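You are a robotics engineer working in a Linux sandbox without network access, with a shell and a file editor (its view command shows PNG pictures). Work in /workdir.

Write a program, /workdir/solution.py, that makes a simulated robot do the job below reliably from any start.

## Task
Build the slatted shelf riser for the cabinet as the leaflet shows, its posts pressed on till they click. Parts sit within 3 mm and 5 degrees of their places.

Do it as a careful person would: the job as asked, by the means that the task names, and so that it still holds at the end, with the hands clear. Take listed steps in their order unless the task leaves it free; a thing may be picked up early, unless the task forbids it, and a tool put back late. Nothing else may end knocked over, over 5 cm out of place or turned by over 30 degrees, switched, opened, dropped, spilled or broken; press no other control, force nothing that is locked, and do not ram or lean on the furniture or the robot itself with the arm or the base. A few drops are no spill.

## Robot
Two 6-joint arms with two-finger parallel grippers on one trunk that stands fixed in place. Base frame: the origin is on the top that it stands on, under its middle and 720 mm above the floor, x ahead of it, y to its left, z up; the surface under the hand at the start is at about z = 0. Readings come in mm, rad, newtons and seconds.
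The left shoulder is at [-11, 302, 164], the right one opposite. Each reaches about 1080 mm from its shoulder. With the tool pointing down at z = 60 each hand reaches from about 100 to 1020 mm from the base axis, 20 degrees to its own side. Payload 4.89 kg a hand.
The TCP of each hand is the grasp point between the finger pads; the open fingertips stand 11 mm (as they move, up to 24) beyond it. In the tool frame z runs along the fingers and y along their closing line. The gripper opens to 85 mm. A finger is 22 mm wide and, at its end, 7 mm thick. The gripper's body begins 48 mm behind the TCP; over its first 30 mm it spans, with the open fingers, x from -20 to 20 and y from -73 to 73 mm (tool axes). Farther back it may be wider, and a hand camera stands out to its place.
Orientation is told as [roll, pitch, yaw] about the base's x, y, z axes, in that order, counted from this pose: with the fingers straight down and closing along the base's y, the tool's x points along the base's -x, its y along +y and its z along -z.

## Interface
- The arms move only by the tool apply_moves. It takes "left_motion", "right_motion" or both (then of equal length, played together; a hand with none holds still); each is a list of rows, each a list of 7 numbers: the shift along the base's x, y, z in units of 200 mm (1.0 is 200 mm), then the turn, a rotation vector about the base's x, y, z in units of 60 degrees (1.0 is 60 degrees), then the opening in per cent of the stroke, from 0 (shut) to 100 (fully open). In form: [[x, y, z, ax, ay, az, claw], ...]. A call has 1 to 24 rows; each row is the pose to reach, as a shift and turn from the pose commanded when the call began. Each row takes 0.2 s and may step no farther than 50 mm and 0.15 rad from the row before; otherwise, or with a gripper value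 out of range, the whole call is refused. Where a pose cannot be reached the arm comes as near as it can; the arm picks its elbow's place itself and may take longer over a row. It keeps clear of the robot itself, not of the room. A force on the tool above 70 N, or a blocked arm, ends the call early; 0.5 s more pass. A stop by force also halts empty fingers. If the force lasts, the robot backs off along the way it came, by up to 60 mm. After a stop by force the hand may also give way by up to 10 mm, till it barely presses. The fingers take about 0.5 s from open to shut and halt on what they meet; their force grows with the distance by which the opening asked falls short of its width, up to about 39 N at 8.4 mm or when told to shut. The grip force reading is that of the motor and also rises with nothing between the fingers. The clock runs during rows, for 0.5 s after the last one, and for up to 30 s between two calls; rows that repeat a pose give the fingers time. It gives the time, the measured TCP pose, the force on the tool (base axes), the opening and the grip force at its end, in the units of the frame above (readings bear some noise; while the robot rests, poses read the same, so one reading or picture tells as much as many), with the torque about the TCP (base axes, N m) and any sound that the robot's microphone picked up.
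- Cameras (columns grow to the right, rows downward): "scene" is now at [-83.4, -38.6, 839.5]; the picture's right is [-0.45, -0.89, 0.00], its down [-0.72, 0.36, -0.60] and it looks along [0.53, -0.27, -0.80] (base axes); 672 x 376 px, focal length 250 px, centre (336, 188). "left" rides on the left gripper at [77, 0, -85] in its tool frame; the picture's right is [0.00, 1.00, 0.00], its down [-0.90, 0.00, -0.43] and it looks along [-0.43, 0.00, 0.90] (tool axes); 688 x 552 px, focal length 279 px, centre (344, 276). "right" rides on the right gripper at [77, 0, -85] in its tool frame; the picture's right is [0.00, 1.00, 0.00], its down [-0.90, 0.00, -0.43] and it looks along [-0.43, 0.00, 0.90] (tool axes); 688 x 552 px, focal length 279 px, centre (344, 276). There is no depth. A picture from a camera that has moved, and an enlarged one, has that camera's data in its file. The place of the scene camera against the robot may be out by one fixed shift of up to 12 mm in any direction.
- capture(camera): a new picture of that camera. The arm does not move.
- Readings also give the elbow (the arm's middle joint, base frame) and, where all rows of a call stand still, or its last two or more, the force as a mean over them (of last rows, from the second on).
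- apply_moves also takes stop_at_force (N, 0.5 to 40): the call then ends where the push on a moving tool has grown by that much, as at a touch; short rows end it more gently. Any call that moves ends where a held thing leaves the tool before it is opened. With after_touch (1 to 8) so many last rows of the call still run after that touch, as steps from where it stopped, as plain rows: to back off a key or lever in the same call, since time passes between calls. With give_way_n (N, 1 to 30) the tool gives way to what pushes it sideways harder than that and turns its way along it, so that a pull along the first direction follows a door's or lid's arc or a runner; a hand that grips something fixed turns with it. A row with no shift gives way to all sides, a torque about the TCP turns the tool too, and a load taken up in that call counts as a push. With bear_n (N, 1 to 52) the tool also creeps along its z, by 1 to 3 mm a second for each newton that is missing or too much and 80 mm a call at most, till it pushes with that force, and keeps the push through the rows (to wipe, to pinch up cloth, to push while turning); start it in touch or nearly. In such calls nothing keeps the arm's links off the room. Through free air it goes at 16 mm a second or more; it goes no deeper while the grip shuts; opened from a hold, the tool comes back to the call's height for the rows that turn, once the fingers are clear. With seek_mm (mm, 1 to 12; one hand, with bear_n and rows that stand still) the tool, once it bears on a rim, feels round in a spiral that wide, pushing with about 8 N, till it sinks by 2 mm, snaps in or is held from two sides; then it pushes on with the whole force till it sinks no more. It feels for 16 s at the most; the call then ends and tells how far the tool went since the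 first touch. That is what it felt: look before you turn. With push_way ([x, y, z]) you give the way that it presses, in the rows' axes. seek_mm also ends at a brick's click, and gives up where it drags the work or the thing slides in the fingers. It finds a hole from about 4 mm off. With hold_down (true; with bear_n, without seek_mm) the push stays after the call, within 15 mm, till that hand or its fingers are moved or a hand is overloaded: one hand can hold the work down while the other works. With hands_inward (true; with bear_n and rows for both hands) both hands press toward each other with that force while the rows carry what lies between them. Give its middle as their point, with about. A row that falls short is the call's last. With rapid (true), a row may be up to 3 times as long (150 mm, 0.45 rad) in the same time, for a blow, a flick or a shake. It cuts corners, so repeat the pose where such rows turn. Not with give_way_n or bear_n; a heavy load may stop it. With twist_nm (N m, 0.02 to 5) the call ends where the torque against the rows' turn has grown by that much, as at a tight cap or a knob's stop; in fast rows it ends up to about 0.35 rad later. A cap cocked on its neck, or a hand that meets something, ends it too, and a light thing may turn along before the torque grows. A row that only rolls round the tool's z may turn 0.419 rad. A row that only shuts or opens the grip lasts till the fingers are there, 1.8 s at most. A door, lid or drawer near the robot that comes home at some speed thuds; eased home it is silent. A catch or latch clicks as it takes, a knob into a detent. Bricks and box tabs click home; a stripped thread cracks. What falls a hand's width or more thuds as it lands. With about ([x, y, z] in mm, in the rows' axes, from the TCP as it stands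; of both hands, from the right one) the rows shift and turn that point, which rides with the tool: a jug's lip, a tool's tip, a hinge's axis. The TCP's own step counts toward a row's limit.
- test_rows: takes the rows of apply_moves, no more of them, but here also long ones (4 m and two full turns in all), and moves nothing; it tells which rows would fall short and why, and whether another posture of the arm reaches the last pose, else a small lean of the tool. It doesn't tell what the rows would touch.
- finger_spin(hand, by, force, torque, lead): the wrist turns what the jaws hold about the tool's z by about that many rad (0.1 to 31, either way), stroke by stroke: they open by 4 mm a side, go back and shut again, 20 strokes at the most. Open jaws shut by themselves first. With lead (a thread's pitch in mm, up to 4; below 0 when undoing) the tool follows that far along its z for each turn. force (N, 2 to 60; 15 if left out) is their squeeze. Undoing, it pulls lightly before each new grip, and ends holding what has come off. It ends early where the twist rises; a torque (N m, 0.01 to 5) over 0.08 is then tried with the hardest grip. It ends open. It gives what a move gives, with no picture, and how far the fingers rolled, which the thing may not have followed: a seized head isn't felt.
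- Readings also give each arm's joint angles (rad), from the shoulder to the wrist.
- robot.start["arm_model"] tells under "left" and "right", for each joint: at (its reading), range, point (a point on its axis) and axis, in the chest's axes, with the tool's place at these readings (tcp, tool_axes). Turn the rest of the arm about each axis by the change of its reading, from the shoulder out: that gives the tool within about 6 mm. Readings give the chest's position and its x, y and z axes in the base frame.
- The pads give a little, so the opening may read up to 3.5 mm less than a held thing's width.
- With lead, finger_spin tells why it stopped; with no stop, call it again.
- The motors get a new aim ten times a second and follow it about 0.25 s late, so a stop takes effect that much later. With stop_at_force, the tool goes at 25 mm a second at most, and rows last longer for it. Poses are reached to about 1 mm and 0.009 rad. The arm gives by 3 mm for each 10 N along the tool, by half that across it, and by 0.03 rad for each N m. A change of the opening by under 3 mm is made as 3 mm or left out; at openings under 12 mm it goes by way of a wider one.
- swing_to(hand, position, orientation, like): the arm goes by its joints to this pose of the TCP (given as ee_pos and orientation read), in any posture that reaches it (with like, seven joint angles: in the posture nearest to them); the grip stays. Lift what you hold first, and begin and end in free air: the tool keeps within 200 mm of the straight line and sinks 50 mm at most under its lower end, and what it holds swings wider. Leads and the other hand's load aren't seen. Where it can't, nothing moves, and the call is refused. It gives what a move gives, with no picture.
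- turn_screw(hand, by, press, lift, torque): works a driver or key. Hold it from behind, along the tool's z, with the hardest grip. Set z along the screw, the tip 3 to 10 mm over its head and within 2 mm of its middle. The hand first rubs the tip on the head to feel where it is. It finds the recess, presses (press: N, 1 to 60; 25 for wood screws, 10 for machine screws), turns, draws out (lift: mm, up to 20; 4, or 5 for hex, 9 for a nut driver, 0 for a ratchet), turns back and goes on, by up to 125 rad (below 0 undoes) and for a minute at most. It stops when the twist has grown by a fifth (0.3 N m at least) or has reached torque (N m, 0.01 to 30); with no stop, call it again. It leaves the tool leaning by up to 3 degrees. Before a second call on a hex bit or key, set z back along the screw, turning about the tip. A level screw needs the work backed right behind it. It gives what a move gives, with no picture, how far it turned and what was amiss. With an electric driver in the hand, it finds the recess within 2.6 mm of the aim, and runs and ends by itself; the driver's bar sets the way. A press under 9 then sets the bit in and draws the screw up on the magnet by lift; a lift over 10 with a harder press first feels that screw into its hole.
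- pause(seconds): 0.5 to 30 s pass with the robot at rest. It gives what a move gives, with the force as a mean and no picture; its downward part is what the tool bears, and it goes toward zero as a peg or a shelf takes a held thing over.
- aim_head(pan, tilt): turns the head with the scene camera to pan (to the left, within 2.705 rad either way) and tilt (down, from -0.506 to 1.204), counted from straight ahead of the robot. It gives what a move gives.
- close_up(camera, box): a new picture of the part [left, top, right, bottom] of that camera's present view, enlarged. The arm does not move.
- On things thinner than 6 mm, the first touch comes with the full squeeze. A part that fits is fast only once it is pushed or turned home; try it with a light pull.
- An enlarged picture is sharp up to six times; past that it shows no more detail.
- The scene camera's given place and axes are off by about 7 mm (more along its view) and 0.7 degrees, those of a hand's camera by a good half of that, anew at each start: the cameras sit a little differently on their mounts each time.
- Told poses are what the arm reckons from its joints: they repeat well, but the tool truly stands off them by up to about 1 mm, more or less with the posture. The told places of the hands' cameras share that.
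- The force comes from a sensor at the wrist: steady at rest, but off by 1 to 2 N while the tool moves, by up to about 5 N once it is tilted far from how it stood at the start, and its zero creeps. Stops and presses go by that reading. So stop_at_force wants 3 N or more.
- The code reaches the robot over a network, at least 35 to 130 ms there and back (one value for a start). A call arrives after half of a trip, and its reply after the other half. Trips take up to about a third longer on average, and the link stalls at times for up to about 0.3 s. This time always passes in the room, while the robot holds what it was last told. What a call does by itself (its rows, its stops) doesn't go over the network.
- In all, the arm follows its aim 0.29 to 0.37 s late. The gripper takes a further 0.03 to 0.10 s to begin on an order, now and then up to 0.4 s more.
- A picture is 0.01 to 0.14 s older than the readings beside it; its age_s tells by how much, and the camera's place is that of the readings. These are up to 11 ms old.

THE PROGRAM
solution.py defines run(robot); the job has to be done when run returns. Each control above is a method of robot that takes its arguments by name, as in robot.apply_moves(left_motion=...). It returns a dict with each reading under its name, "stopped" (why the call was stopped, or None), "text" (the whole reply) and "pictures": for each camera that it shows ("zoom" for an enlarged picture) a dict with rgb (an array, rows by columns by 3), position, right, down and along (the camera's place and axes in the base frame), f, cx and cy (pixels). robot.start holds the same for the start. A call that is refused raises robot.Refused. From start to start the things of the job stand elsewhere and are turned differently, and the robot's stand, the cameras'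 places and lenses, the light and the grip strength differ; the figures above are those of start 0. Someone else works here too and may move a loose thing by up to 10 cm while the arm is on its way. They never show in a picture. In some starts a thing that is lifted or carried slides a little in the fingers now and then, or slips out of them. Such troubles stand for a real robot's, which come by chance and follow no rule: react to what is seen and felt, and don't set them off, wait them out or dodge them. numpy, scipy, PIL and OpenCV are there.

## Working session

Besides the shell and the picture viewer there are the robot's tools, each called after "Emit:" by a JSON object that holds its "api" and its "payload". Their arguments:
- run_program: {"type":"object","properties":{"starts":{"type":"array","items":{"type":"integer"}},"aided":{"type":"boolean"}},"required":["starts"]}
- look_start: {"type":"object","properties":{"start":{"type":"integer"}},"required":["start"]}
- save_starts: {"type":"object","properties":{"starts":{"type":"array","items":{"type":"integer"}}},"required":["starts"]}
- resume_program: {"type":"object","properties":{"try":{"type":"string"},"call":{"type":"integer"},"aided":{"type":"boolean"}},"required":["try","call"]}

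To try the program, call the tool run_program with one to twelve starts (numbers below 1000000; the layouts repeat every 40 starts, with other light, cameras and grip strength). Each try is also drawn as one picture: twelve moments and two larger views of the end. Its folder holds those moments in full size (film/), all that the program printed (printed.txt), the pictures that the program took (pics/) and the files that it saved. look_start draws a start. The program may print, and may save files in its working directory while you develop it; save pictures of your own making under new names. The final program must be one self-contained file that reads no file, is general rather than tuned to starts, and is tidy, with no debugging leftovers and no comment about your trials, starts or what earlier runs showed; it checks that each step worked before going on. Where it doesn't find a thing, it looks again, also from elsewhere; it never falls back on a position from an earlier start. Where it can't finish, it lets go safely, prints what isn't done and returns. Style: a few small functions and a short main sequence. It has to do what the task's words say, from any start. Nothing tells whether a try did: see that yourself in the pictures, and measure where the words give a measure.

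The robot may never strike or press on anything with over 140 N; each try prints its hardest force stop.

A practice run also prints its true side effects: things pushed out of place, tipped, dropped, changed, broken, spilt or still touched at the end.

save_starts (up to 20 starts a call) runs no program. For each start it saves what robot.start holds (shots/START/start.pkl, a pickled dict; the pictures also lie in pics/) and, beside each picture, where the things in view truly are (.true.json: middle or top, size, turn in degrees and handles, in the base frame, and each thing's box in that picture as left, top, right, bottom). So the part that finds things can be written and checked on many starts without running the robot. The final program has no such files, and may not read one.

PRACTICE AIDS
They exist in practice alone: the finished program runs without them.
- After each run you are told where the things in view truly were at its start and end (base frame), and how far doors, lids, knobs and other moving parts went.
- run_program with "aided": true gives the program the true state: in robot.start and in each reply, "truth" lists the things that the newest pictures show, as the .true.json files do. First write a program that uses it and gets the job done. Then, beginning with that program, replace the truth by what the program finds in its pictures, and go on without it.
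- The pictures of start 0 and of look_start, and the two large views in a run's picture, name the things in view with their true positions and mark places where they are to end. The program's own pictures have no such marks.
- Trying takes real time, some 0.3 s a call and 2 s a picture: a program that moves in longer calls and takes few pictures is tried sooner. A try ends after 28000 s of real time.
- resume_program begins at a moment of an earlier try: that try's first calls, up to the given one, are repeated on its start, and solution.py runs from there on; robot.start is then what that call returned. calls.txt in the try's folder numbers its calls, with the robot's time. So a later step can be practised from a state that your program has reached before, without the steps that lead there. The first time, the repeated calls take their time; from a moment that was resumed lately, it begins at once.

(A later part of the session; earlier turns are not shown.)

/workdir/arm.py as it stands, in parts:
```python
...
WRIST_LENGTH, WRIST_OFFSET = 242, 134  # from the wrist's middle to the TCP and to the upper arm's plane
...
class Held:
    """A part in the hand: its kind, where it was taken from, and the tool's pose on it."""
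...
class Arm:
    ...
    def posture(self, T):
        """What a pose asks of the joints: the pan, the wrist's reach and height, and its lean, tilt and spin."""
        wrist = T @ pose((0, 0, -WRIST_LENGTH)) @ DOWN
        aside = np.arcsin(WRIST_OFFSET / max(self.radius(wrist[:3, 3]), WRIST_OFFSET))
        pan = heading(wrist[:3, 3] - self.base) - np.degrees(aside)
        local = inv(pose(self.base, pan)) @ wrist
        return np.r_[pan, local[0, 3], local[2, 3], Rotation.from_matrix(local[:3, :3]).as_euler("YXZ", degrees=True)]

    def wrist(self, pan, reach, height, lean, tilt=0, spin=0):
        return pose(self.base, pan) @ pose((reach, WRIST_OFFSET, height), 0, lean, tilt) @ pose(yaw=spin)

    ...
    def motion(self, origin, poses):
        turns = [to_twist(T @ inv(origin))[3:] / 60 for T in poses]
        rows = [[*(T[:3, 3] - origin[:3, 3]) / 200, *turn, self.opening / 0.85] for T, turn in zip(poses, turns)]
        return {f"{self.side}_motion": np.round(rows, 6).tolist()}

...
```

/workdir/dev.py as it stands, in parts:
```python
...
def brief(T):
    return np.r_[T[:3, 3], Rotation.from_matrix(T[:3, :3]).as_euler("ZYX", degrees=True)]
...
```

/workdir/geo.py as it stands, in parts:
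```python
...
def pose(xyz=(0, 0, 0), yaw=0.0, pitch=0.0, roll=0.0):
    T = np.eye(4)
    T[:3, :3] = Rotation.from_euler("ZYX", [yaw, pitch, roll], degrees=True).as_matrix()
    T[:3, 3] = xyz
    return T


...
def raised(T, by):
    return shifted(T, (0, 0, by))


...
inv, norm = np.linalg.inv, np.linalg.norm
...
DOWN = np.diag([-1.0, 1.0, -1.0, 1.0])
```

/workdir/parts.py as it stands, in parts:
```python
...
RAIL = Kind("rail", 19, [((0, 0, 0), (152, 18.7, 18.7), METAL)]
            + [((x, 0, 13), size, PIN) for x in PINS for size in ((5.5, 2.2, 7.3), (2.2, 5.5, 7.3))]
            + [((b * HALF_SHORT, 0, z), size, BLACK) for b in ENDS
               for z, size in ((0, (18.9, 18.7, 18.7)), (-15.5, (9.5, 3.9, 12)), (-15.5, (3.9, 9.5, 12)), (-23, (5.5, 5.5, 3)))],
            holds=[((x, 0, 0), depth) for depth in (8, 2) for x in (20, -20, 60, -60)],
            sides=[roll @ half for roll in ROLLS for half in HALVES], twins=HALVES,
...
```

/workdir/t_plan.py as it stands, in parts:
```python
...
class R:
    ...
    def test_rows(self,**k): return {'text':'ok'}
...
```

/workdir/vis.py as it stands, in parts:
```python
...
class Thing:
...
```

Emit:
{"api": "run_program", "payload": {"starts": [56,69,74,79,40,41,43,44]}}

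```text
start 56: the program ran to its end; ended at 670 s after 694 calls; force stops 0; side effects: none; picture: runs/016_start56/film.png
truly, at the start (base frame, mm): riser frame middle [337.0, -497.0, 19.0], turned -93.0 degrees; side rail middle [327.0, -820.0, 29.0], turned -91.0 degrees; side rail middle [362.0, -902.0, 24.0], turned -126.0 degrees; slat middle [328.0, -128.0, 19.0], turned -1.0 degrees; slat middle [327.0, -175.0, 19.0], turned -1.0 degrees; slat middle [325.0, -222.0, 19.0], turned -1.0 degrees; slat middle [324.0, -269.0, 19.0], turned -1.0 degrees; slat middle [323.0, -316.0, 19.0], turned -1.0 degrees; corner post middle [280.0, -694.0, 54.0], turned -91.0 degrees; corner post middle [278.0, -754.0, 54.0], turned -91.0 degrees; corner post middle [380.0, -696.0, 54.0], turned -91.0 degrees; corner post middle [378.0, -756.0, 54.0], turned -91.0 degrees; parts tray middle [327.0, -785.0, 11.0], turned -91.0 degrees; parts tray middle [325.0, -222.0, 7.0], turned -91.0 degrees
truly, at the end (base frame, mm): riser frame middle [376.0, -518.0, 19.0], turned -92.0 degrees; side rail middle [372.0, -629.0, 124.0], turned -92.0 degrees; side rail middle [364.0, -901.0, 22.0], turned 89.0 degrees; slat middle [328.0, -128.0, 19.0], turned -1.0 degrees; slat middle [327.0, -175.0, 19.0], turned -1.0 degrees; slat middle [325.0, -222.0, 19.0], turned -1.0 degrees; slat middle [324.0, -269.0, 19.0], turned -1.0 degrees; slat middle [323.0, -316.0, 19.0], turned -1.0 degrees; corner post middle [457.0, -632.0, 67.0], turned -92.0 degrees; corner post middle [466.0, -411.0, 67.0], turned -93.0 degrees; corner post middle [287.0, -625.0, 67.0], turned -92.0 degrees; parts tray middle [328.0, -780.0, 11.0], turned -91.0 degrees
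truly, parts that move: spice box left front ear turns from 90 (shut) to 0 (open) degrees: -0 at the start, -0 to -0 on the way, -0 at the end; spice box left side turns from 90 (shut) to 0 (open) degrees: -0 at the start, -0 to -0 on the way, -0 at the end; spice box left back ear turns from 90 (shut) to 0 (open) degrees: 0 at the start, 0 to 0 on the way, 0 at the end
Looking again: the hand cannot get where it is needed.
Looking again: the hand cannot get where it is needed.
Looking again: the hand cannot get where it is needed.
Looking again: the hand cannot get where it is needed.
Looking again: the hand cannot get where it is needed.
Looking again: the hand cannot get where it is needed.
Looking again: the hand did not get where it was sent.
Looking again: the hand cannot get where it is needed.
Not finished: the rails could not all be put on. Still to put on: rail, slat, slat, slat, slat, slat.

start 69: the program ran to its end; ended at 458 s after 299 calls; force stops 0; side effects: none; picture: runs/016_start69/film.png
truly, at the start (base frame, mm): riser frame middle [331.0, -454.0, 19.0], turned -89.0 degrees; side rail middle [328.0, -767.0, 29.0], turned -91.0 degrees; side rail middle [358.0, -890.0, 20.0], turned 90.0 degrees; slat middle [307.0, -72.0, 19.0], turned 6.0 degrees; slat middle [311.0, -119.0, 19.0], turned 6.0 degrees; slat middle [316.0, -165.0, 19.0], turned 6.0 degrees; slat middle [321.0, -212.0, 19.0], turned 6.0 degrees; slat middle [325.0, -259.0, 19.0], turned 6.0 degrees; corner post middle [279.0, -641.0, 54.0], turned -91.0 degrees; corner post middle [279.0, -701.0, 54.0], turned -91.0 degrees; corner post middle [379.0, -642.0, 54.0], turned -91.0 degrees; corner post middle [379.0, -702.0, 54.0], turned -91.0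 degrees; parts tray middle [316.0, -165.0, 7.0], turned -84.0 degrees; parts tray middle [328.0, -732.0, 11.0], turned -91.0 degrees; yellow t-shirt middle [182.0, 150.0, 22.0], its own corners (two of the hem, then the upper outer ends) [[131.0, 127.0, 3.0], [186.0, 156.0, 2.0], [214.0, 88.0, 1.0], [138.0, 265.0, 1.0]], the middle of its top edge [227.0, 185.0, 2.0], 22% lying open
truly, at the end (base frame, mm): riser frame middle [388.0, -462.0, 19.0], turned -87.0 degrees; side rail middle [393.0, -573.0, 124.0], turned -88.0 degrees; side rail middle [384.0, -352.0, 124.0], turned -87.0 degrees; slat middle [309.0, -465.0, 141.0], turned -88.0 degrees; slat middle [349.0, -464.0, 141.0], turned -88.0 degrees; slat middle [389.0, -462.0, 141.0], turned -87.0 degrees; slat middle [429.0, -460.0, 141.0], turned -88.0 degrees; slat middle [469.0, -459.0, 141.0], turned -87.0 degrees; corner post middle [478.0, -569.0, 67.0], turned -87.0 degrees; corner post middle [469.0, -348.0, 67.0], turned -87.0 degrees; corner post middle [308.0, -576.0, 67.0], turned -87.0 degrees; corner post middle [298.0, -356.0, 67.0], turned -88.0 degrees; leaflet middle [612.0, -529.0, 133.0], turned -86.0 degrees; parts tray middle [328.0, -732.0, 11.0], turned -91.0 degrees; yellow t-shirt middle [182.0, 150.0, 22.0], its own corners (two of the hem, then the upper outer ends) [[131.0, 127.0, 3.0], [186.0, 156.0, 2.0], [214.0, 88.0, 1.0], [138.0, 265.0, 1.0]], the middle of its top edge [227.0, 185.0, 2.0], 22% lying open
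The riser is built.

start 74: the program ran to its end; ended at 459 s after 310 calls; force stops 0; side effects: none; picture: runs/016_start74/film.png
truly, at the start (base frame, mm): riser frame middle [340.0, -450.0, 19.0], turned -90.0 degrees; side rail middle [330.0, -765.0, 29.0], turned -89.0 degrees; side rail middle [305.0, -897.0, 13.0], turned -74.0 degrees; slat middle [297.0, -61.0, 19.0], turned 10.0 degrees; slat middle [305.0, -107.0, 19.0], turned 10.0 degrees; slat middle [313.0, -154.0, 19.0], turned 10.0 degrees; slat middle [321.0, -200.0, 19.0], turned 10.0 degrees; slat middle [328.0, -246.0, 19.0], turned 10.0 degrees; corner post middle [279.0, -641.0, 54.0], turned -89.0 degrees; corner post middle [279.0, -701.0, 54.0], turned -89.0 degrees; corner post middle [379.0, -640.0, 54.0], turned -89.0 degrees; corner post middle [379.0, -700.0, 54.0], turned -89.0 degrees; leaflet middle [632.0, -523.0, 133.0], turned -89.0 degrees; parts tray middle [313.0, -154.0, 7.0], turned -80.0 degrees; parts tray middle [330.0, -730.0, 11.0], turned -89.0 degrees; yellow t-shirt middle [182.0, 150.0, 22.0], its own corners (two of the hem, then the upper outer ends) [[131.0, 127.0, 3.0], [186.0, 156.0, 2.0], [214.0, 88.0, 1.0], [138.0, 265.0, 1.0]], the middle of its top edge [227.0, 185.0, 2.0], 22% lying open
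truly, at the end (base frame, mm): riser frame middle [405.0, -417.0, 19.0], turned -91.0 degrees; side rail middle [404.0, -528.0, 124.0], turned -91.0 degrees; side rail middle [406.0, -306.0, 124.0], turned 89.0 degrees; slat middle [325.0, -416.0, 141.0], turned 90.0 degrees; slat middle [365.0, -417.0, 141.0], turned 90.0 degrees; slat middle [405.0, -417.0, 141.0], turned 89.0 degrees; slat middle [445.0, -418.0, 141.0], turned 90.0 degrees; slat middle [485.0, -418.0, 141.0], turned 90.0 degrees; corner post middle [489.0, -528.0, 67.0], turned -91.0 degrees; corner post middle [491.0, -307.0, 67.0], turned -91.0 degrees; corner post middle [318.0, -526.0, 67.0], turned -91.0 degrees; corner post middle [320.0, -305.0, 67.0], turned -91.0 degrees; leaflet middle [632.0, -523.0, 133.0], turned -89.0 degrees; parts tray middle [313.0, -154.0, 7.0], turned -80.0 degrees; yellow t-shirt middle [182.0, 150.0, 22.0], its own corners (two of the hem, then the upper outer ends) [[131.0, 127.0, 3.0], [186.0, 156.0, 2.0], [214.0, 88.0, 1.0], [138.0, 265.0, 1.0]], the middle of its top edge [227.0, 185.0, 2.0], 22% lying open
Looking again: the frame has moved.
The riser is built.

start 79: the program ran to its end; ended at 447 s after 296 calls; force stops 0; side effects: none; picture: runs/016_start79/film.png
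truly, at the start (base frame, mm): riser frame middle [283.0, -406.0, 19.0], turned -97.0 degrees; side rail middle [260.0, -724.0, 29.0], turned -87.0 degrees; side rail middle [308.0, -841.0, 13.0], turned 98.0 degrees; slat middle [280.0, -26.0, 19.0], turned -2.0 degrees; slat middle [278.0, -73.0, 19.0], turned -2.0 degrees; slat middle [276.0, -120.0, 19.0], turned -2.0 degrees; slat middle [273.0, -167.0, 19.0], turned -2.0 degrees; slat middle [271.0, -214.0, 19.0], turned -2.0 degrees; corner post middle [204.0, -601.0, 54.0], turned -87.0 degrees; corner post middle [207.0, -661.0, 54.0], turned -87.0 degrees; corner post middle [304.0, -597.0, 54.0], turned -87.0 degrees; corner post middle [307.0, -657.0, 54.0], turned -87.0 degrees; parts tray middle [258.0, -689.0, 11.0], turned -87.0 degrees; parts tray middle [276.0, -120.0, 7.0], turned -92.0 degrees; leaflet middle [558.0, -340.0, 133.0], turned -90.0 degrees
truly, at the end (base frame, mm): riser frame middle [357.0, -380.0, 19.0], turned -91.0 degrees; side rail middle [356.0, -491.0, 124.0], turned -91.0 degrees; side rail middle [360.0, -270.0, 124.0], turned -91.0 degrees; slat middle [278.0, -379.0, 141.0], turned 89.0 degrees; slat middle [318.0, -380.0, 141.0], turned 89.0 degrees; slat middle [358.0, -381.0, 141.0], turned 89.0 degrees; slat middle [398.0, -381.0, 141.0], turned 89.0 degrees; slat middle [438.0, -382.0, 141.0], turned 89.0 degrees; corner post middle [441.0, -492.0, 67.0], turned -91.0 degrees; corner post middle [445.0, -271.0, 67.0], turned -91.0 degrees; corner post middle [270.0, -489.0, 67.0], turned -91.0 degrees; leaflet middle [558.0, -340.0, 133.0], turned -90.0 degrees; parts tray middle [276.0, -120.0, 7.0], turned -92.0 degrees; yellow t-shirt middle [132.0, 200.0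, 22.0], its own corners (two of the hem, then the upper outer ends) [[81.0, 177.0, 3.0], [136.0, 206.0, 2.0], [164.0, 138.0, 1.0], [88.0, 315.0, 1.0]], the middle of its top edge [177.0, 235.0, 2.0], 22% lying open
The riser is built.

start 40: the program ran to its end; ended at 433 s after 293 calls; force stops 0; side effects: none; picture: runs/016_start40/film.png
truly, at the start (base frame, mm): riser frame middle [290.0, -450.0, 19.0], turned -90.0 degrees; side rail middle [333.0, -755.0, 29.0], turned 98.0 degrees; side rail middle [286.0, -889.0, 25.0], turned 54.0 degrees; slat middle [266.0, -62.0, 19.0], turned 0.0 degrees; slat middle [266.0, -109.0, 19.0], turned 0.0 degrees; slat middle [266.0, -156.0, 19.0], turned 0.0 degrees; slat middle [266.0, -203.0, 19.0], turned 0.0 degrees; slat middle [266.0, -250.0, 19.0], turned 0.0 degrees; corner post middle [222.0, -648.0, 54.0], turned -87.0 degrees; corner post middle [225.0, -708.0, 54.0], turned -87.0 degrees; corner post middle [322.0, -643.0, 54.0], turned -87.0 degrees; corner post middle [325.0, -702.0, 54.0], turned -87.0 degrees; parts tray middle [277.0, -735.0, 11.0], turned -87.0 degrees; parts tray middle [266.0, -156.0, 7.0], turned -90.0 degrees; yellow t-shirt middle [132.0, 150.0, 22.0], its own corners (two of the hem, then the upper outer ends) [[81.0, 127.0, 3.0], [136.0, 156.0, 2.0], [164.0, 88.0, 1.0], [88.0, 265.0, 1.0]], the middle of its top edge [177.0, 185.0, 2.0], 22% lying open
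truly, at the end (base frame, mm): riser frame middle [375.0, -476.0, 19.0], turned -89.0 degrees; side rail middle [377.0, -586.0, 124.0], turned 91.0 degrees; side rail middle [374.0, -365.0, 124.0], turned 91.0 degrees; slat middle [296.0, -477.0, 141.0], turned -89.0 degrees; slat middle [336.0, -477.0, 141.0], turned -89.0 degrees; slat middle [375.0, -476.0, 141.0], turned -89.0 degrees; slat middle [415.0, -475.0, 141.0], turned -89.0 degrees; slat middle [456.0, -474.0, 141.0], turned -89.0 degrees; corner post middle [462.0, -585.0, 67.0], turned -89.0 degrees; corner post middle [459.0, -364.0, 67.0], turned -89.0 degrees; corner post middle [291.0, -587.0, 67.0], turned -89.0 degrees; corner post middle [288.0, -366.0, 67.0], turned -89.0 degrees; leaflet middle [580.0, -411.0, 133.0], turned -91.0 degrees; parts tray middle [277.0, -735.0, 11.0], turned -87.0 degrees
truly, parts that move: spice box left lid wing turns from 90 (shut) to 0 (open) degrees: 0 at the start, 0 to 0 on the way, 0 at the end; spice box left side turns from 90 (shut) to 0 (open) degrees: -0 at the start, -0 to -0 on the way, -0 at the end
The riser is built.

start 41: the program ran to its end; ended at 476 s after 319 calls; force stops 0; side effects: none; picture: runs/016_start41/film.png
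truly, at the start (base frame, mm): riser frame middle [332.0, -472.0, 19.0], turned -3.0 degrees; side rail middle [259.0, -768.0, 27.0], turned -92.0 degrees; side rail middle [387.0, -866.0, 24.0], turned -131.0 degrees; slat middle [311.0, -94.0, 19.0], turned -4.0 degrees; slat middle [307.0, -141.0, 19.0], turned -4.0 degrees; slat middle [303.0, -188.0, 19.0], turned -4.0 degrees; slat middle [300.0, -235.0, 19.0], turned -4.0 degrees; slat middle [296.0, -282.0, 19.0], turned -4.0 degrees; corner post middle [290.0, -640.0, 54.0], turned -90.0 degrees; corner post middle [290.0, -700.0, 54.0], turned -90.0 degrees; corner post middle [390.0, -640.0, 54.0], turned -90.0 degrees; corner post middle [390.0, -700.0, 54.0], turned -90.0 degrees; parts tray middle [303.0, -188.0, 7.0], turned -94.0 degrees; parts tray middle [340.0, -730.0, 11.0], turned -90.0 degrees
truly, at the end (base frame, mm): riser frame middle [378.0, -442.0, 19.0], turned -2.0 degrees; side rail middle [489.0, -447.0, 124.0], turned -2.0 degrees; side rail middle [268.0, -439.0, 124.0], turned -2.0 degrees; slat middle [382.0, -363.0, 141.0], turned -2.0 degrees; slat middle [381.0, -403.0, 141.0], turned -2.0 degrees; slat middle [379.0, -443.0, 141.0], turned -2.0 degrees; slat middle [378.0, -483.0, 141.0], turned -2.0 degrees; slat middle [376.0, -523.0, 141.0], turned -2.0 degrees; corner post middle [486.0, -531.0, 67.0], turned -92.0 degrees; corner post middle [492.0, -361.0, 67.0], turned -92.0 degrees; corner post middle [265.0, -524.0, 67.0], turned -92.0 degrees; corner post middle [271.0, -353.0, 67.0], turned -92.0 degrees; leaflet middle [619.0, -541.0, 133.0], turned -86.0 degrees; parts tray middle [340.0, -730.0, 11.0], turned -90.0 degrees; yellow t-shirt middle [182.0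, 150.0, 22.0], its own corners (two of the hem, then the upper outer ends) [[131.0, 127.0, 3.0], [186.0, 156.0, 2.0], [214.0, 88.0, 1.0], [138.0, 265.0, 1.0]], the middle of its top edge [227.0, 185.0, 2.0], 22% lying open
truly, parts that move: spice box front wall turns from 90 (shut) to 0 (open) degrees: -0 at the start, -0 to -0 on the way, -0 at the end; spice box inner wall turns from 90 (shut) to 0 (open) degrees: 0 at the start, 0 to 0 on the way, 0 at the end; spice box back wall turns from 90 (shut) to 0 (open) degrees: -0 at the start, -0 to -0 on the way, -0 at the end; spice box lid turns from 90 (shut) to 0 (open) degrees: 0 at the start, 0 to 0 on the way, 0 at the end; spice box lid flap turns from 90 (shut) to 0 (open) degrees: 0 at the start, 0 to 0 on the way, 0 at the end; spice box left lid wing turns from 90 (shut) to 0 (open) degrees: 0 at the start, 0 to 0 on the way, 0 at the end
Looking again: the hand did not get where it was sent.
The riser is built.

start 43: the program ran to its end; ended at 448 s after 301 calls; force stops 0; side effects: none; picture: runs/016_start43/film.png
truly, at the start (base frame, mm): riser frame middle [336.0, -455.0, 19.0], turned -89.0 degrees; side rail middle [406.0, -810.0, 27.0], turned 96.0 degrees; side rail middle [402.0, -872.0, 22.0], turned -71.0 degrees; slat middle [296.0, -58.0, 19.0], turned 6.0 degrees; slat middle [300.0, -105.0, 19.0], turned 6.0 degrees; slat middle [305.0, -152.0, 19.0], turned 6.0 degrees; slat middle [310.0, -199.0, 19.0], turned 6.0 degrees; slat middle [315.0, -245.0, 19.0], turned 6.0 degrees; corner post middle [252.0, -655.0, 54.0], turned -85.0 degrees; corner post middle [257.0, -715.0, 54.0], turned -85.0 degrees; corner post middle [351.0, -647.0, 54.0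], turned -85.0 degrees; corner post middle [357.0, -706.0, 54.0], turned -85.0 degrees; parts tray middle [310.0, -741.0, 11.0], turned -85.0 degrees; parts tray middle [305.0, -152.0, 7.0], turned -84.0 degrees
truly, at the end (base frame, mm): riser frame middle [389.0, -456.0, 19.0], turned -89.0 degrees; side rail middle [392.0, -567.0, 124.0], turned 92.0 degrees; side rail middle [387.0, -346.0, 124.0], turned -89.0 degrees; slat middle [310.0, -458.0, 141.0], turned -89.0 degrees; slat middle [350.0, -457.0, 141.0], turned -89.0 degrees; slat middle [390.0, -456.0, 141.0], turned -89.0 degrees; slat middle [430.0, -455.0, 141.0], turned -89.0 degrees; slat middle [470.0, -454.0, 141.0], turned -89.0 degrees; corner post middle [478.0, -564.0, 67.0], turned -89.0 degrees; corner post middle [472.0, -343.0, 67.0], turned -89.0 degrees; corner post middle [307.0, -569.0, 67.0], turned -89.0 degrees; corner post middle [301.0, -348.0, 67.0], turned -89.0 degrees; leaflet middle [604.0, -437.0, 133.0], turned -89.0 degrees; parts tray middle [310.0, -741.0, 11.0], turned -85.0 degrees
The riser is built.

start 44: the program ran to its end; ended at 455 s after 296 calls; force stops 0; side effects: none; picture: runs/016_start44/film.png
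truly, at the start (base frame, mm): riser frame middle [336.0, -449.0, 19.0], turned -95.0 degrees; side rail middle [308.0, -781.0, 29.0], turned -95.0 degrees; side rail middle [250.0, -819.0, 29.0], turned 87.0 degrees; slat middle [320.0, -58.0, 19.0], turned 1.0 degrees; slat middle [321.0, -105.0, 19.0], turned 1.0 degrees; slat middle [322.0, -152.0, 19.0], turned 1.0 degrees; slat middle [323.0, -199.0, 19.0], turned 1.0 degrees; slat middle [325.0, -246.0, 19.0], turned 1.0 degrees; corner post middle [268.0, -653.0, 54.0], turned -95.0 degrees; corner post middle [263.0, -712.0, 54.0], turned -95.0 degrees; corner post middle [367.0, -661.0, 54.0], turned -95.0 degrees; corner post middle [363.0, -720.0, 54.0], turned -95.0 degrees; parts tray middle [310.0, -746.0, 11.0], turned -95.0 degrees; parts tray middle [322.0, -152.0, 7.0], turned -89.0 degrees
truly, at the end (base frame, mm): riser frame middle [389.0, -462.0, 19.0], turned -90.0 degrees; side rail middle [389.0, -572.0, 124.0], turned -89.0 degrees; side rail middle [388.0, -351.0, 124.0], turned 90.0 degrees; slat middle [309.0, -463.0, 141.0], turned -90.0 degrees; slat middle [349.0, -462.0, 141.0], turned -90.0 degrees; slat middle [390.0, -462.0, 141.0], turned -90.0 degrees; slat middle [429.0, -462.0, 141.0], turned -90.0 degrees; slat middle [470.0, -461.0, 141.0], turned -90.0 degrees; corner post middle [475.0, -571.0, 67.0], turned -89.0 degrees; corner post middle [473.0, -350.0, 67.0], turned -89.0 degrees; corner post middle [304.0, -573.0, 67.0], turned -90.0 degrees; corner post middle [302.0, -352.0, 67.0], turned -90.0 degrees; leaflet middle [607.0, -510.0, 133.0], turned -85.0 degrees; parts tray middle [310.0, -746.0, 11.0], turned -95.0 degrees; yellow t-shirt middle [182.0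, 150.0, 22.0], its own corners (two of the hem, then the upper outer ends) [[131.0, 127.0, 3.0], [186.0, 156.0, 2.0], [214.0, 88.0, 1.0], [138.0, 265.0, 1.0]], the middle of its top edge [227.0, 185.0, 2.0], 22% lying open
The riser is built.
```

```bash
cd /workdir
awk '/===== rail/{p++} p>=2' runs/016_start56/log.txt | grep -v "no way" | cut -c1-230 | head -70; grep -c "no way" runs/016_start56/log.txt
```

```text
===== rail [380.6 -406.42 125.5]
  r t=235.2/870 to [388.2 -848.5 245. 0. 0. 0.] e [0.4 -0.3 -0.6 0.2 -0.1 -0.2] F [-0.8 -0.4 -0.1] gap 27.1 
  r t=237.5/876 to [388.2 -948.5 245. 0. 0. 0.] e [0. 0.7 -0.3 -0.2 0.2 0.3] F [-0.1 -0.7 -0.1] gap 27.1 
loose rail[364,-899,23,148,2,57](0.74,6.9)
plan rail 3 14 grip [-15. 18. 0. 165. 0. 90.] 34 pick [371. -915. 39. -41. -15. 34.] put [366. -388. 126. 163. -0. 90.] [18. 440. 125. 90. -55. 90.]
  r t=243.2/899 to [342.1 -930.6 82.6 -40.7 -14.7 34.3] e [0.1 0.2 -0.1 0.3 0.2 -0.2] F [-0.9 -1.5 -1.] gap 34.1 
take 0.77 [(67, 69), (72, 93)] [-0.83 0.2 0.21 -0.37 0.18 -0.24]
  r t=246.5/907 to [371.7 -915. 39. -40.7 -15. 34.8] e [0.4 -0.5 0.5 -0.1 0.2 -0.2] F [-1.3 -1.9 -0.6] gap 34.1 {'stop_at_force': 6} 
  r t=248.0/912 to [372.1 -915.5 39.4 -40.9 -14.9 34.5] e [0.3 -0.3 0.9 -0.5 -0.4 0.1] F [-1. -4. 0.3] gap 19.2 
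  r t=249.5/921 to [372.4 -915.8 60.3 -40.8 -15.5 34.4] e [-0.8 0.6 -1.2 0.2 -0.1 -0.1] F [-0.2 -1.7 -2.2] gap 19.2 
FAILED the hand cannot get where it is needed
  r t=253.0/938 to [372.2 -916.1 65.1 -40.7 -15. 34.8] e [-0.1 0.4 0.1 0.1 0. 0.1] F [-0.7 -1.2 -1.3] gap 19.2 
  r t=254.1/942 to [372.2 -916.1 60.1 -40.7 -15. 34.8] e [0.9 -0.3 0.1 0.1 -0. 0.1] F [-1.2 -1.2 -1.1] gap 19.2 
  r t=255.2/945 to [372.2 -916.1 60.1 -40.7 -15. 34.8] e [0.2 0.2 -0.3 0.1 0. 0.1] F [-1. -1.1 -1.3] gap 19.2 
lined up 1 [0.45 -0.24]
  r t=257.4/952 to [372.4 -916. 33. -40.6 -14.9 34.8] e [-0.5 -0.6 6.6 -0. 0. -0.1] F [0.7 -0.9 0.4] gap 19.2 {'stop_at_force': 5} {'stopped': 'touch'}
  r t=258.9/956 to [371.9 -916.6 39.6 -40.7 -14.9 34.8] e [0. 0.1 0. 0. -0. 0.1] F [0.1 -0.6 -0.4] gap 29.3 
  r t=262.2/965 to [342.7 -932.7 245. -40.6 -14.9 34.8] e [-0.5 -0.1 0.2 -0. 0. -0.] F [-0.9 -0.6 -1.5] gap 29.3 
  r t=265.9/975 to [340. -850. 320. 0. 8. 0.] e [0.3 0. 0.2 0.2 -0.2 -0.1] F [0. -0.6 0.5] gap 85.2 
  r t=268.6/984 to [340. -640. 320. 0. 8. 0.] e [0.3 0.1 -0.1 -0.1 0.1 -0.2] F [-0.4 -1.6 0.8] gap 85.2 
  r t=271.5/994 to [340. -430. 320. 0. 8. 0.] e [-0.8 -0.2 -0. 0. 0.2 -0.1] F [-0.8 -0.8 0.] gap 85.2 
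  r t=274.4/1003 to [340. -200. 320. 0. 8. 0.] e [0.1 -0. -0.4 -0.2 0. -0.1] F [-0.7 -1.6 -0.1] gap 85.2 
frame 0.79 [375.66 -517.01 -0.18 87.82 -0.03 0.05]
fixed [array([524., -496., 0.]), array([324., -222., 0.]), array([326., -776., 0.])] [[40. 221.5 141.]]
loose slat[327,-128,20,-1,0,2](0.86,0.0) slat[326,-175,20,-1,0,2](0.88,0.0) slat[324,-269,20,-1,0,2](0.86,0.0) slat[323,-315,19,-1,0,2](0.8,0.0) slat[325,-222,20,-1,0,2](0.71,0.0) rail[364,-895,20,143,4,95](0.75,4.4)
===== rail [379.97 -406.66 125.88]
  r t=288.9/1051 to [389.5 -845.1 245. 0. 0. 0.] e [0.2 0.2 0.3 0. 0.3 -0.2] F [-0.4 -0.9 0.] gap 85.2 
  r t=291.2/1057 to [389.5 -945.1 245. 0. 0. 0.] e [0.4 -0.2 -0.6 0.2 -0.3 0.3] F [-0.3 -0.5 0.] gap 85.2 
loose rail[365,-895,20,143,4,94](0.79,7.2)
plan rail 3 12 grip [-50. 18. 0. 150. 0. 90.] 34 pick [404. -923. 41. -34. -34. -5.] put [331. -387. 126. 148. -0. 90.] [14. 446. 126. 90. -44. 90.]
  r t=302.4/1131 to [382. -901.8 86.3 -34.1 -33.9 -5.1] e [0.3 -0.1 0.5 0.3 -0.1 -0.2] F [1.1 -0.3 -1.6] gap 34.1 
take 0.73 [(58, 58), (46, 63)] [-1.34 0.03 -0.5 0.16 -0.05 -0.08]
  r t=305.7/1140 to [405.2 -924.2 41. -34.1 -34. -5.3] e [-0.1 0.2 0.2 0.1 0.3 -0.] F [1. -0.2 -1.4] gap 34.1 {'stop_at_force': 6} 
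  r t=307.2/1144 to [405.1 -924. 41.3 -34.1 -33.7 -5.4] e [0. 0. 0.1 0. 0. 0.] F [1.1 0.1 -1.1] gap 19.2 
  r t=308.7/1148 to [405.1 -924. 61.4 -34.1 -33.7 -5.4] e [0. -0.1 -0.4 -0.1 -0.1 -0.] F [1. 0.4 -2.7] gap 19.2 
FAILED the hand cannot get where it is needed
  r t=312.2/1160 to [405.1 -924.1 66.4 -34.1 -34. -5.3] e [-0.3 0.1 0.1 0. 0.2 -0.] F [0.4 0.4 -2.] gap 19.2 
  r t=313.3/1164 to [405.1 -924.1 61.4 -34.1 -34. -5.3] e [-0.3 0.1 -0.1 0. 0.2 -0.] F [0.3 -0.1 -2.3] gap 19.2 
lined up 0 [0.33 0.28]
  r t=315.4/1171 to [404.8 -924. 35. -34.1 -33.8 -5.4] e [0.3 -0.3 6.2 0.1 0.1 0.] F [0.7 -0.4 -1.9] gap 19.2 {'stop_at_force': 5} {'stopped': 'touch'}
  r t=316.9/1175 to [405.1 -924.3 41.2 -34.1 -33.7 -5.4] e [0. 0. -0.1 0. 0. 0.] F [0.6 -0.1 -2.1] gap 29.3 
  r t=320.0/1182 to [382.9 -903. 245. -34.1 -33.7 -5.4] e [-0.2 -0.1 0.3 0. 0. 0.] F [0.1 0.5 -2.5] gap 29.3 
  r t=323.6/1191 to [340. -850. 320. 0. 8. 0.] e [0. 0.3 -0. 0.1 -0.1 -0.1] F [-0.3 -0.4 0.5] gap 85.2 
  r t=326.3/1200 to [340. -640. 320. 0. 8. 0.] e [0.3 -0.5 -0.4 0.1 -0.1 -0.1] F [-0.4 -0.8 0.9] gap 85.2 
  r t=329.2/1207 to [340. -430. 320. 0. 8. 0.] e [-0.7 -0.1 0. -0.4 0. -0.2] F [-0.2 -0.8 1.] gap 85.2 
  r t=332.1/1215 to [340. -200. 320. 0. 8. 0.] e [-0.3 0.2 -0.3 0.1 0.1 -0.] F [-0.3 -1.2 0.5] gap 85.2 
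frame 0.8 [375.67 -517.02 -0.13 87.79 -0.02 0.05]
fixed [array([524., -496., 0.]), array([324., -222., 0.]), array([328., -776., 0.])] [[40. 221.5 141.]]
loose slat[327,-128,20,-2,0,2](0.88,0.0) slat[326,-175,20,-1,0,2](0.86,0.0) slat[324,-269,20,-1,0,2](0.84,0.0) slat[323,-315,20,-1,0,2](0.8,0.0) slat[325,-222,20,-1,0,2](0.75,0.0) rail[365,-895,20,143,4,94](0.76,4.2)
===== rail [380.04 -406.65 125.91]
  r t=344.0/1247 to [389.6 -845.1 245. 0. 0. 0.] e [0.3 0.1 -0.2 0.3 0.2 -0.] F [0.1 -0.2 0.6] gap 85.2 
  r t=346.3/1253 to [389.6 -945.1 245. 0. 0. 0.] e [0.6 0. -0.3 -0.5 0.1 0.] F [-1.1 -0.8 -0.5] gap 85.2 
loose rail[365,-896,20,143,4,95](0.79,7.3)
plan rail 3 12 grip [-46. 24. 0. 150. 0. 90.] 34 pick [402. -920. 46. -34. -34. -6.] put [335. -381. 126. 148. -0. 90.] [15. 452. 126. 90. -43. 90.]
  r t=359.1/1335 to [379.7 -899. 91.9 -33.7 -33.8 -5.7] e [-0.1 -0.4 0.5 0.4 0.1 0.3] F [0.9 -0.8 -1.7] gap 34.1 
take 0.64 [(60, 60), (40, 63)] [-2.24 -0.08 -0.28 0.21 -0.08 -0.05]
  r t=362.4/1346 to [403.6 -922. 46.5 -33.7 -33.8 -6.] e [-0.3 0.1 -0.4 -0.2 -0.2 -0.2] F [0.5 0. -1.5] gap 34.1 {'stop_at_force': 6} 
  r t=363.9/1350 to [403.4 -921.9 46.1 -33.9 -34.1 -6.1] e [-0.1 0.1 0.1 -0. -0. 0.] F [0.3 -0.1 -1.3] gap 19.2 
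  r t=365.4/1355 to [403.3 -921.8 66.2 -33.9 -34.1 -6.1] e [0.2 -0.2 0.2 -0. -0. 0.] F [1.4 -0.4 -3.2] gap 19.2 
FAILED the hand cannot get where it is needed
  r t=368.7/1369 to [403.3 -921.8 71.2 -33.7 -33.8 -6.] e [0.1 0.2 0.1 -0.1 0.1 -0.3] F [0.4 -0.3 -2.] gap 19.2 
  r t=369.8/1373 to [403.3 -921.8 66.2 -33.7 -33.8 -6.] e [0.3 -0.1 -0.1 -0.1 0.1 0.2] F [0.5 -0.5 -2.] gap 19.2 
lined up 0 [0.57 -0.01]
  r t=372.0/1380 to [403.6 -921.9 40.2 -33.4 -33.8 -6.1] e [-0.2 -0.1 5.6 0. 0. -0.] F [0.4 -0.4 -0.8] gap 19.2 {'stop_at_force': 5} {'stopped': 'touch'}
  r t=373.5/1384 to [403.4 -922. 45.8 -33.4 -33.8 -6.1] e [0. 0. 0. 0. 0. -0.] F [0.8 -0.3 -1.4] gap 29.3 
  r t=376.6/1392 to [381.2 -900.3 245. -33.4 -33.8 -6.1] e [-0.2 -0. 0.2 0. 0. -0.] F [0.8 0. -1.9] gap 29.3 
  r t=380.2/1400 to [340. -850. 320. 0. 8. 0.] e [0.1 0.2 0.7 -0.1 -0.1 -0.2] F [-0.2 -0.8 -0.2] gap 85.2 
  r t=382.9/1408 to [340. -640. 320. 0. 8. 0.] e [0.1 0.1 -0.8 0. 0.3 -0.1] F [-0.2 -1.2 1.] gap 85.2 
  r t=385.9/1416 to [340. -430. 320. 0. 8. 0.] e [-0. -0.3 0. 0.2 -0.1 -0.1] F [-0.1 -1.3 0.5] gap 85.2 
  r t=388.8/1424 to [340. -200. 320. 0. 8. 0.] e [-0.2 0.6 0.6 -0.2 0.2 -0.1] F [0. -0.7 0.9] gap 85.2 
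295
```

```bash
cd /workdir && grep -B8 -A8 FAILED runs/016_start41/log.txt | cut -c1-260; echo; grep -B5 -A3 FAILED runs/016_start74/log.txt | cut -c1-200
```

```text
check 0.7 [(168, 172), (205, 291)] [0.6 -0.6] [0.3 -0. -0.7 0.1 -0.1 -0.2]
===== slat [375.17 -521.63 140.71]
plan slat 3 11 grip [-15. 0. 14. 180. 0. 0.] 37 pick [312. -282. 33. -4. -0. 0.] put [390. -522. 155. -2. 0. 0.] [-40. 319. 397. 0. 0. 38.]
  r t=297.8/1041 to [311.9 -282.9 88. -4.3 -0. 0.5] e [-0.4 0.4 -0.1 0.2 -0.1 -0.3] F [-0.3 0.7 -0.1] gap 37.2 
take 0.97 [(52, 52), (34, 34)] [0.23 0.03 0.08 0.03 0.03 -0.05]
  r t=301.1/1049 to [311.7 -282.4 33.1 -4.4 -0.1 0.5] e [0.3 -0.6 0. 0.2 -0.1 0.2] F [0.5 0.4 0.7] gap 37.2 {'stop_at_force': 6} 
  r t=302.8/1056 to [312. -283. 33.1 -4.2 -0.1 0.7] e [0.4 0.9 0.3 -0.3 0.3 -0.] F [0.4 0.2 0.] gap 22.0 
  r t=304.4/1062 to [312.4 -282.1 53.4 -4.2 0.1 0.3] e [0.1 -0.1 -0.2 0. -0. -0.] F [0.6 1.4 -0.1] gap 0.0 {'stopped': 'stopped in row 4 (right hand): the held thing left the tool; the commanded pose is now the measured one'}
FAILED the hand did not get where it was sent
  r t=305.9/1065 to [312.5 -282.2 53.2 -4.2 0.1 0.3] e [0. 0.1 0. 0. -0. -0.] F [0.7 1.4 -0.1] gap 9.9 
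  r t=308.9/1076 to [312.5 -282.4 245. -4.2 0.1 0.3] e [-0.5 0.1 -0.2 0. -0. -0.] F [0.4 1.5 -0.2] gap 9.9 
  r t=311.8/1081 to [340. -200. 320. 0. 8. 0.] e [0.4 -0. 0.2 -0.1 0.1 0.1] F [0.4 0.4 -0.5] gap 85.2 
  r t=314.9/1089 to [340. -430. 320. 0. 8. 0.] e [-0.1 0.4 0. -0.3 -0.3 0.] F [0.7 1.1 0.5] gap 85.2 
  r t=317.9/1101 to [340. -640. 320. 0. 8. 0.] e [0.2 -0.2 -0. 0.2 0.3 0.1] F [0.6 0.9 0.9] gap 85.2 
  r t=320.7/1112 to [340. -850. 320. 0. 8. 0.] e [-0. -0.3 -0.1 0. -0.1 0.] F [0.1 1.7 0.2] gap 85.2 
frame 0.73 [378.19 -441.84 0.16 178.07 0.03 -0.01]
fixed [array([521., -472., 0.]), array([340., -728., 0.]), array([304., -188., 177.])] [[40. 75.5 141.]]

mount [-1.35 0.3 2.63 -0.05 -0.04 0.32]
fixed [array([535., -451., 0.]), array([330., -730., 0.]), array([312., -158., 9.])] [[40. 221.5 141.]]
loose post[378,-641,53,92,0,0](0.72,0.7) post[278,-642,53,0,0,0](0.8,0.7) post[279,-702,53,91,0,0](0.69,0.6) post[379,-701,53,1,0,0](0.78,0.6) slat[312,-155,19,10,0,2](0.97,0.0) slat[304,-108,18,10,0,
slide: radius 182.0 margin 33.0 -> 235.0 21.0 0.0 [52. -12. 0.]
  r t=61.0/199 to [424.7 -561.7 98. -0.1 0. 0.] e [-0.6 0.5 -0.4 -0.1 -0. -0.1] F [-0.5 -0.4 -0.1] gap 32.0 
FAILED the frame has moved
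  r t=62.5/203 to [423.9 -561.1 97.5 -0. 0.1 -0.2] e [0.2 -0.1 0.3 0.1 -0.1 -0.1] F [-0.5 -0.3 -0.2] gap 32.0 
  r t=65.1/208 to [424. -561. 245. -0.1 0. -0.1] e [-0.3 -0.1 0.2 0. 0. 0.] F [-0.1 0. -0.7] gap 32.0 
  r t=68.8/215 to [340. -850. 320. 0. 8. 0.] e [0.4 -0.1 0.3 0.1 0. 0.1] F [-0.1 0.5 -0.7] gap 85.0 
```

```bash
cd /workdir && grep -n " 24[6-9]\.\| 25[0-3]\." runs/016_start56/calls.txt; awk '/===== rail/{p++} p>=2' runs/016_start56/log.txt | grep "no way" | head -24 | cut -c1-150
cat > exp4.py <<'E'
def run(robot):
    arm = Arm(robot, "right")
    def why(poses):
        r = robot.test_rows(**arm.motion(arm.T, poses))
        return r["text"][:330].replace("\n", " ")
    part = Thing(RAIL, pose((364, -899, 43), 148, 2, 57))
    held = Held(part, inv(part.T) @ arm.T)
    goal = pose((366, -388, 157), 163, 0, 90) @ DOWN
    route = arm.route(arm.T, goal, held)
    for T in route: print(brief(T @ DOWN).round(), arm.posture(T).round())
    print(why(route))
    at = lambda p: arm.wrist(*p) @ DOWN @ pose((0, 0, WRIST_LENGTH))
    for h in (160, 245, 300, 350):
        for spin in (90, -90):
            for reach, tilt in ((440, -55), (389, -66), (440, -43)):
                P = np.linspace(arm.posture(route[0]), (18, reach, h, 90, tilt, spin), 7)
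                poses = [at(p) for p in P]
                poses = [raised(T, max(0, min(h, 245) - T[2, 3])) for T in poses]
                print(h, spin, reach, tilt, why(poses)[:200])
E
python3 build.py geo.py vis.py find.py parts.py dev.py arm.py plan.py exp4.py
```

```text
170:170 246.5 s apply_moves
171:171 248.0 s apply_moves
172:172 249.5 s apply_moves
173:173 249.6 s test_rows
174:174 249.7 s test_rows
175:175 253.0 s apply_moves
  r no way [-20. 16. 0. 0. 0. -90.] [-80. 635. 240. 25. 23. -126.] [22. 390. 125. 90. -66. -90.]
  r no way [-20. 16. 0. 180. 0. 90.] [-80. 635. 240. 25. 23. 54.] [22. 390. 125. 90. -66. 90.]
  r no way [60. 16. 0. 0. 0. -90.] [-86. 571. 237. 27. 20. -120.] [18. 455. 125. 90. -70. -90.]
  r no way [-60. 16. 0. 0. 0. -90.] [-78. 668. 241. 24. 24. -129.] [25. 361. 125. 90. -63. -90.]
  r no way [-15. 18. 0. -15. 0. -90.] [-85. 579. 232. 17. 33. -126.] [18. 440. 125. 90. -55. -90.]
  r no way [-60. 16. 0. 180. 0. 90.] [-78. 668. 241. 24. 24. 51.] [25. 361. 125. 90. -63. 90.]
  r no way [-20. 16. 0. 0. 0. -90.] [-69. 544. 277. -6. -1. -148.] [22. 389. 126. 90. -66. -90.]
  r no way [-20. 16. 0. 180. 0. 90.] [-69. 544. 277. -6. -1. 32.] [22. 389. 126. 90. -66. 90.]
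  r no way [60. 16. 0. 0. 0. -90.] [-74. 466. 272. -6. -1. -142.] [18. 454. 126. 90. -70. -90.]
  r no way [20. 22. 0. 0. 0. -90.] [-72. 505. 280. -6. -1. -145.] [21. 425. 126. 90. -67. -90.]
  r no way [-15. 18. 0. -15. 0. -90.] [-74. 479. 266. -18. 8. -144.] [18. 439. 126. 90. -55. -90.]
  r no way [-15. 18. 0. 165. 0. 90.] [-74. 479. 266. -18. 8. 36.] [18. 439. 126. 90. -55. 90.]
  r no way [-20. 22. 0. 0. 0. -90.] [-69. 543. 283. -6. -1. -148.] [23. 394. 126. 90. -65. -90.]
  r no way [60. 16. 0. 180. 0. 90.] [-74. 466. 272. -6. -1. 38.] [18. 454. 126. 90. -70. 90.]
  r no way [-20. 22. 0. 180. 0. 90.] [-69. 543. 283. -6. -1. 32.] [23. 394. 126. 90. -65. 90.]
  r no way [60. 16. 0. 0. 0. -90.] [-74. 466. 272. -6. -1. -142.] [18. 454. 126. 90. -70. -90.]
  r no way [25. 18. 0. -15. 0. -90.] [-77. 441. 264. -17. 9. -141.] [16. 473. 126. 90. -57. -90.]
  r no way [20. 22. 0. 180. 0. 90.] [-72. 505. 280. -6. -1. 35.] [21. 425. 126. 90. -67. 90.]
  r no way [20. 22. 0. 0. 0. -90.] [-72. 505. 280. -6. -1. -145.] [21. 425. 126. 90. -67. -90.]
  r no way [-15. 18. 0. -15. 0. -90.] [-74. 479. 266. -18. 8. -144.] [18. 439. 126. 90. -55. -90.]
  r no way [-15. 18. 0. 165. 0. 90.] [-74. 479. 266. -18. 8. 36.] [18. 439. 126. 90. -55. 90.]
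  r no way [-20. 22. 0. 0. 0. -90.] [-69. 543. 283. -6. -1. -148.] [23. 394. 126. 90. -65. -90.]
  r no way [60. 16. 0. 180. 0. 90.] [-74. 466. 272. -6. -1. 38.] [18. 454. 126. 90. -70. 90.]
  r no way [-20. 22. 0. 180. 0. 90.] [-69. 543. 283. -6. -1. 32.] [23. 394. 126. 90. -65. 90.]
```

Emit:
{"api": "resume_program", "payload": {"try": "016_start56", "call": 172}}

```text
start 56: the program ran to its end; ended at 252 s after 25 calls; force stops 0; side effects: riser rail is still touched; picture: runs/017_start56/film.png
truly, at the start (base frame, mm): riser frame middle [337.0, -497.0, 19.0], turned -93.0 degrees; side rail middle [327.0, -820.0, 29.0], turned -91.0 degrees; side rail middle [362.0, -902.0, 24.0], turned -126.0 degrees; slat middle [328.0, -128.0, 19.0], turned -1.0 degrees; slat middle [327.0, -175.0, 19.0], turned -1.0 degrees; slat middle [325.0, -222.0, 19.0], turned -1.0 degrees; slat middle [324.0, -269.0, 19.0], turned -1.0 degrees; slat middle [323.0, -316.0, 19.0], turned -1.0 degrees; corner post middle [280.0, -694.0, 54.0], turned -91.0 degrees; corner post middle [278.0, -754.0, 54.0], turned -91.0 degrees; corner post middle [380.0, -696.0, 54.0], turned -91.0 degrees; corner post middle [378.0, -756.0, 54.0], turned -91.0 degrees; parts tray middle [327.0, -785.0, 11.0], turned -91.0 degrees; parts tray middle [325.0, -222.0, 7.0], turned -91.0 degrees
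truly, at the end (base frame, mm): riser frame middle [376.0, -518.0, 19.0], turned -92.0 degrees; side rail middle [372.0, -629.0, 124.0], turned -92.0 degrees; side rail middle [361.0, -902.0, 43.0], turned -129.0 degrees; slat middle [328.0, -128.0, 19.0], turned -1.0 degrees; slat middle [327.0, -175.0, 19.0], turned -1.0 degrees; slat middle [325.0, -222.0, 19.0], turned -1.0 degrees; slat middle [324.0, -269.0, 19.0], turned -1.0 degrees; slat middle [323.0, -316.0, 19.0], turned -1.0 degrees; corner post middle [457.0, -632.0, 67.0], turned -92.0 degrees; corner post middle [466.0, -411.0, 67.0], turned -93.0 degrees; corner post middle [287.0, -625.0, 67.0], turned -92.0 degrees; parts tray middle [328.0, -780.0, 11.0], turned -91.0 degrees
truly, parts that move: spice box left front ear turns from 90 (shut) to 0 (open) degrees: -0 at the start, -0 to -0 on the way, -0 at the end; spice box left side turns from 90 (shut) to 0 (open) degrees: -0 at the start, -0 to -0 on the way, -0 at the end; spice box left back ear turns from 90 (shut) to 0 (open) degrees: 0 at the start, 0 to 0 on the way, 0 at the end
reaches the last pose)
160 90 440 -43 right hand would fall short: row 7 (row 7: the arm would meet the robot's body; short by 21.0 mm and 3.281 rad; another posture of the arm reaches the last pose)
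160 -90 440 -55 every row is in reach
160 -90 389 -66 every row is in reach
160 -90 440 -43 every row is in reach
245 90 440 -55 right hand would fall short: row 7 (row 7: the arm would meet the robot's body; short by 27.0 mm and 2.775 rad; another posture of the arm reaches the last pose)
245 90 389 -66 right hand would fall short: row 7 (row 7: the arm can't take that pose from this posture; short by 26.0 mm and 2.269 rad; another posture of the arm reaches the last pose)
245 90 440 -43 right hand would fall short: row 7 (row 7: the arm would meet the robot's body; short by 20.0 mm and 3.142 rad; another posture of the arm reaches the last pose)
245 -90 440 -55 every row is in reach
245 -90 389 -66 every row is in reach
245 -90 440 -43 every row is in reach
300 90 440 -55 right hand would fall short: row 7 (row 7: the arm would meet the robot's body; short by 28.0 mm and 2.758 rad; another posture of the arm reaches the last pose)
300 90 389 -66 right hand would fall short: row 7 (row 7: the arm can't take that pose from this posture; short by 26.0 mm and 2.269 rad; another posture of the arm reaches the last pose)
300 90 440 -43 right hand would fall short: row 7 (row 7: the arm would meet the robot's body; short by 23.0 mm and 3.107 rad; another posture of the arm reaches the last pose)
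300 -90 440 -55 every row is in reach
300 -90 389 -66 every row is in reach
300 -90 440 -43 every row is in reach
350 90 440 -55 right hand would fall short: row 7 (row 7: the arm would meet the robot's body; short by 29.0 mm and 2.705 rad; another posture of the arm reaches the last pose)
350 90 389 -66 right hand would fall short: row 7 (row 7: the arm can't take that pose from this posture; short by 27.0 mm and 2.269 rad; no clear posture reaches the last pose from here; it does with the tool turne
350 90 440 -43 right hand would fall short: row 7 (row 7: the arm can't take that pose from this posture; short by 23.0 mm and 2.862 rad; another posture of the arm reaches the last pose)
350 -90 440 -55 every row is in reach
350 -90 389 -66 right hand would fall short: row 7 (row 7: the arm would meet the robot's body; short by 4.0 mm and 0.035 rad; no clear posture reaches the last pose from here; it does with the tool turned by [0.0, 0
350 -90 440 -43 every row is in reach
```

```bash
cd /workdir && head -14 runs/017_start56/printed.txt | cut -c1-400; python3 - <<'E'
import glob,json
print(sorted(glob.glob('/workdir/runs/017_start56/*')))
E
```

```text
[ 371. -916.  245.  -41.  -15.   35.] [-85. 578. 437.  17.  34.  54.]
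[ 424. -752.  245.  -13.   -0.   34.] [-68. 555. 445.  29.  19.  60.]
[ 414. -613.  245.   18.   12.   40.] [-51. 532. 426.  41.   4.  66.]
[ 375. -521.  252.   54.   20.   51.] [-34. 509. 394.  53. -10.  72.]
[ 344. -472.  289.   92.   21.   66.] [-16. 486. 379.  66. -25.  78.]
[ 342. -438.  325.  129.   14.   80.] [  1. 463. 365.  78. -40.  84.]
[ 366. -388.  350.  163.    0.   90.] [ 18. 440. 350.  90. -55.  90.]
[ 366. -388.  157.  163.    0.   90.] [ 18. 440. 157.  90. -55.  90.]
right hand would fall short: row 7, 8 (row 7: the arm would meet the robot's body; short by 29.0 mm and 2.705 rad; another posture of the arm reaches the last pose)
160 90 440 -55 right hand would fall short: row 7 (row 7: the arm would meet the robot's body; short by 28.0 mm and 2.827 rad; another posture of the arm reaches the last pose)
160 90 389 -66 right hand would fall short: row 7 (row 7: the arm would meet the robot's body; short by 31.0 mm and 2.653 rad; another posture of the arm reaches the last pose)
160 90 440 -43 right hand would fall short: row 7 (row 7: the arm would meet the robot's body; short by 21.0 mm and 3.281 rad; another posture of the arm reaches the last pose)
160 -90 440 -55 every row is in reach
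160 -90 389 -66 every row is in reach
['/workdir/runs/017_start56/calls.txt', '/workdir/runs/017_start56/film', '/workdir/runs/017_start56/film.png', '/workdir/runs/017_start56/log.txt', '/workdir/runs/017_start56/printed.txt', '/workdir/runs/017_start56/solution.py']
```

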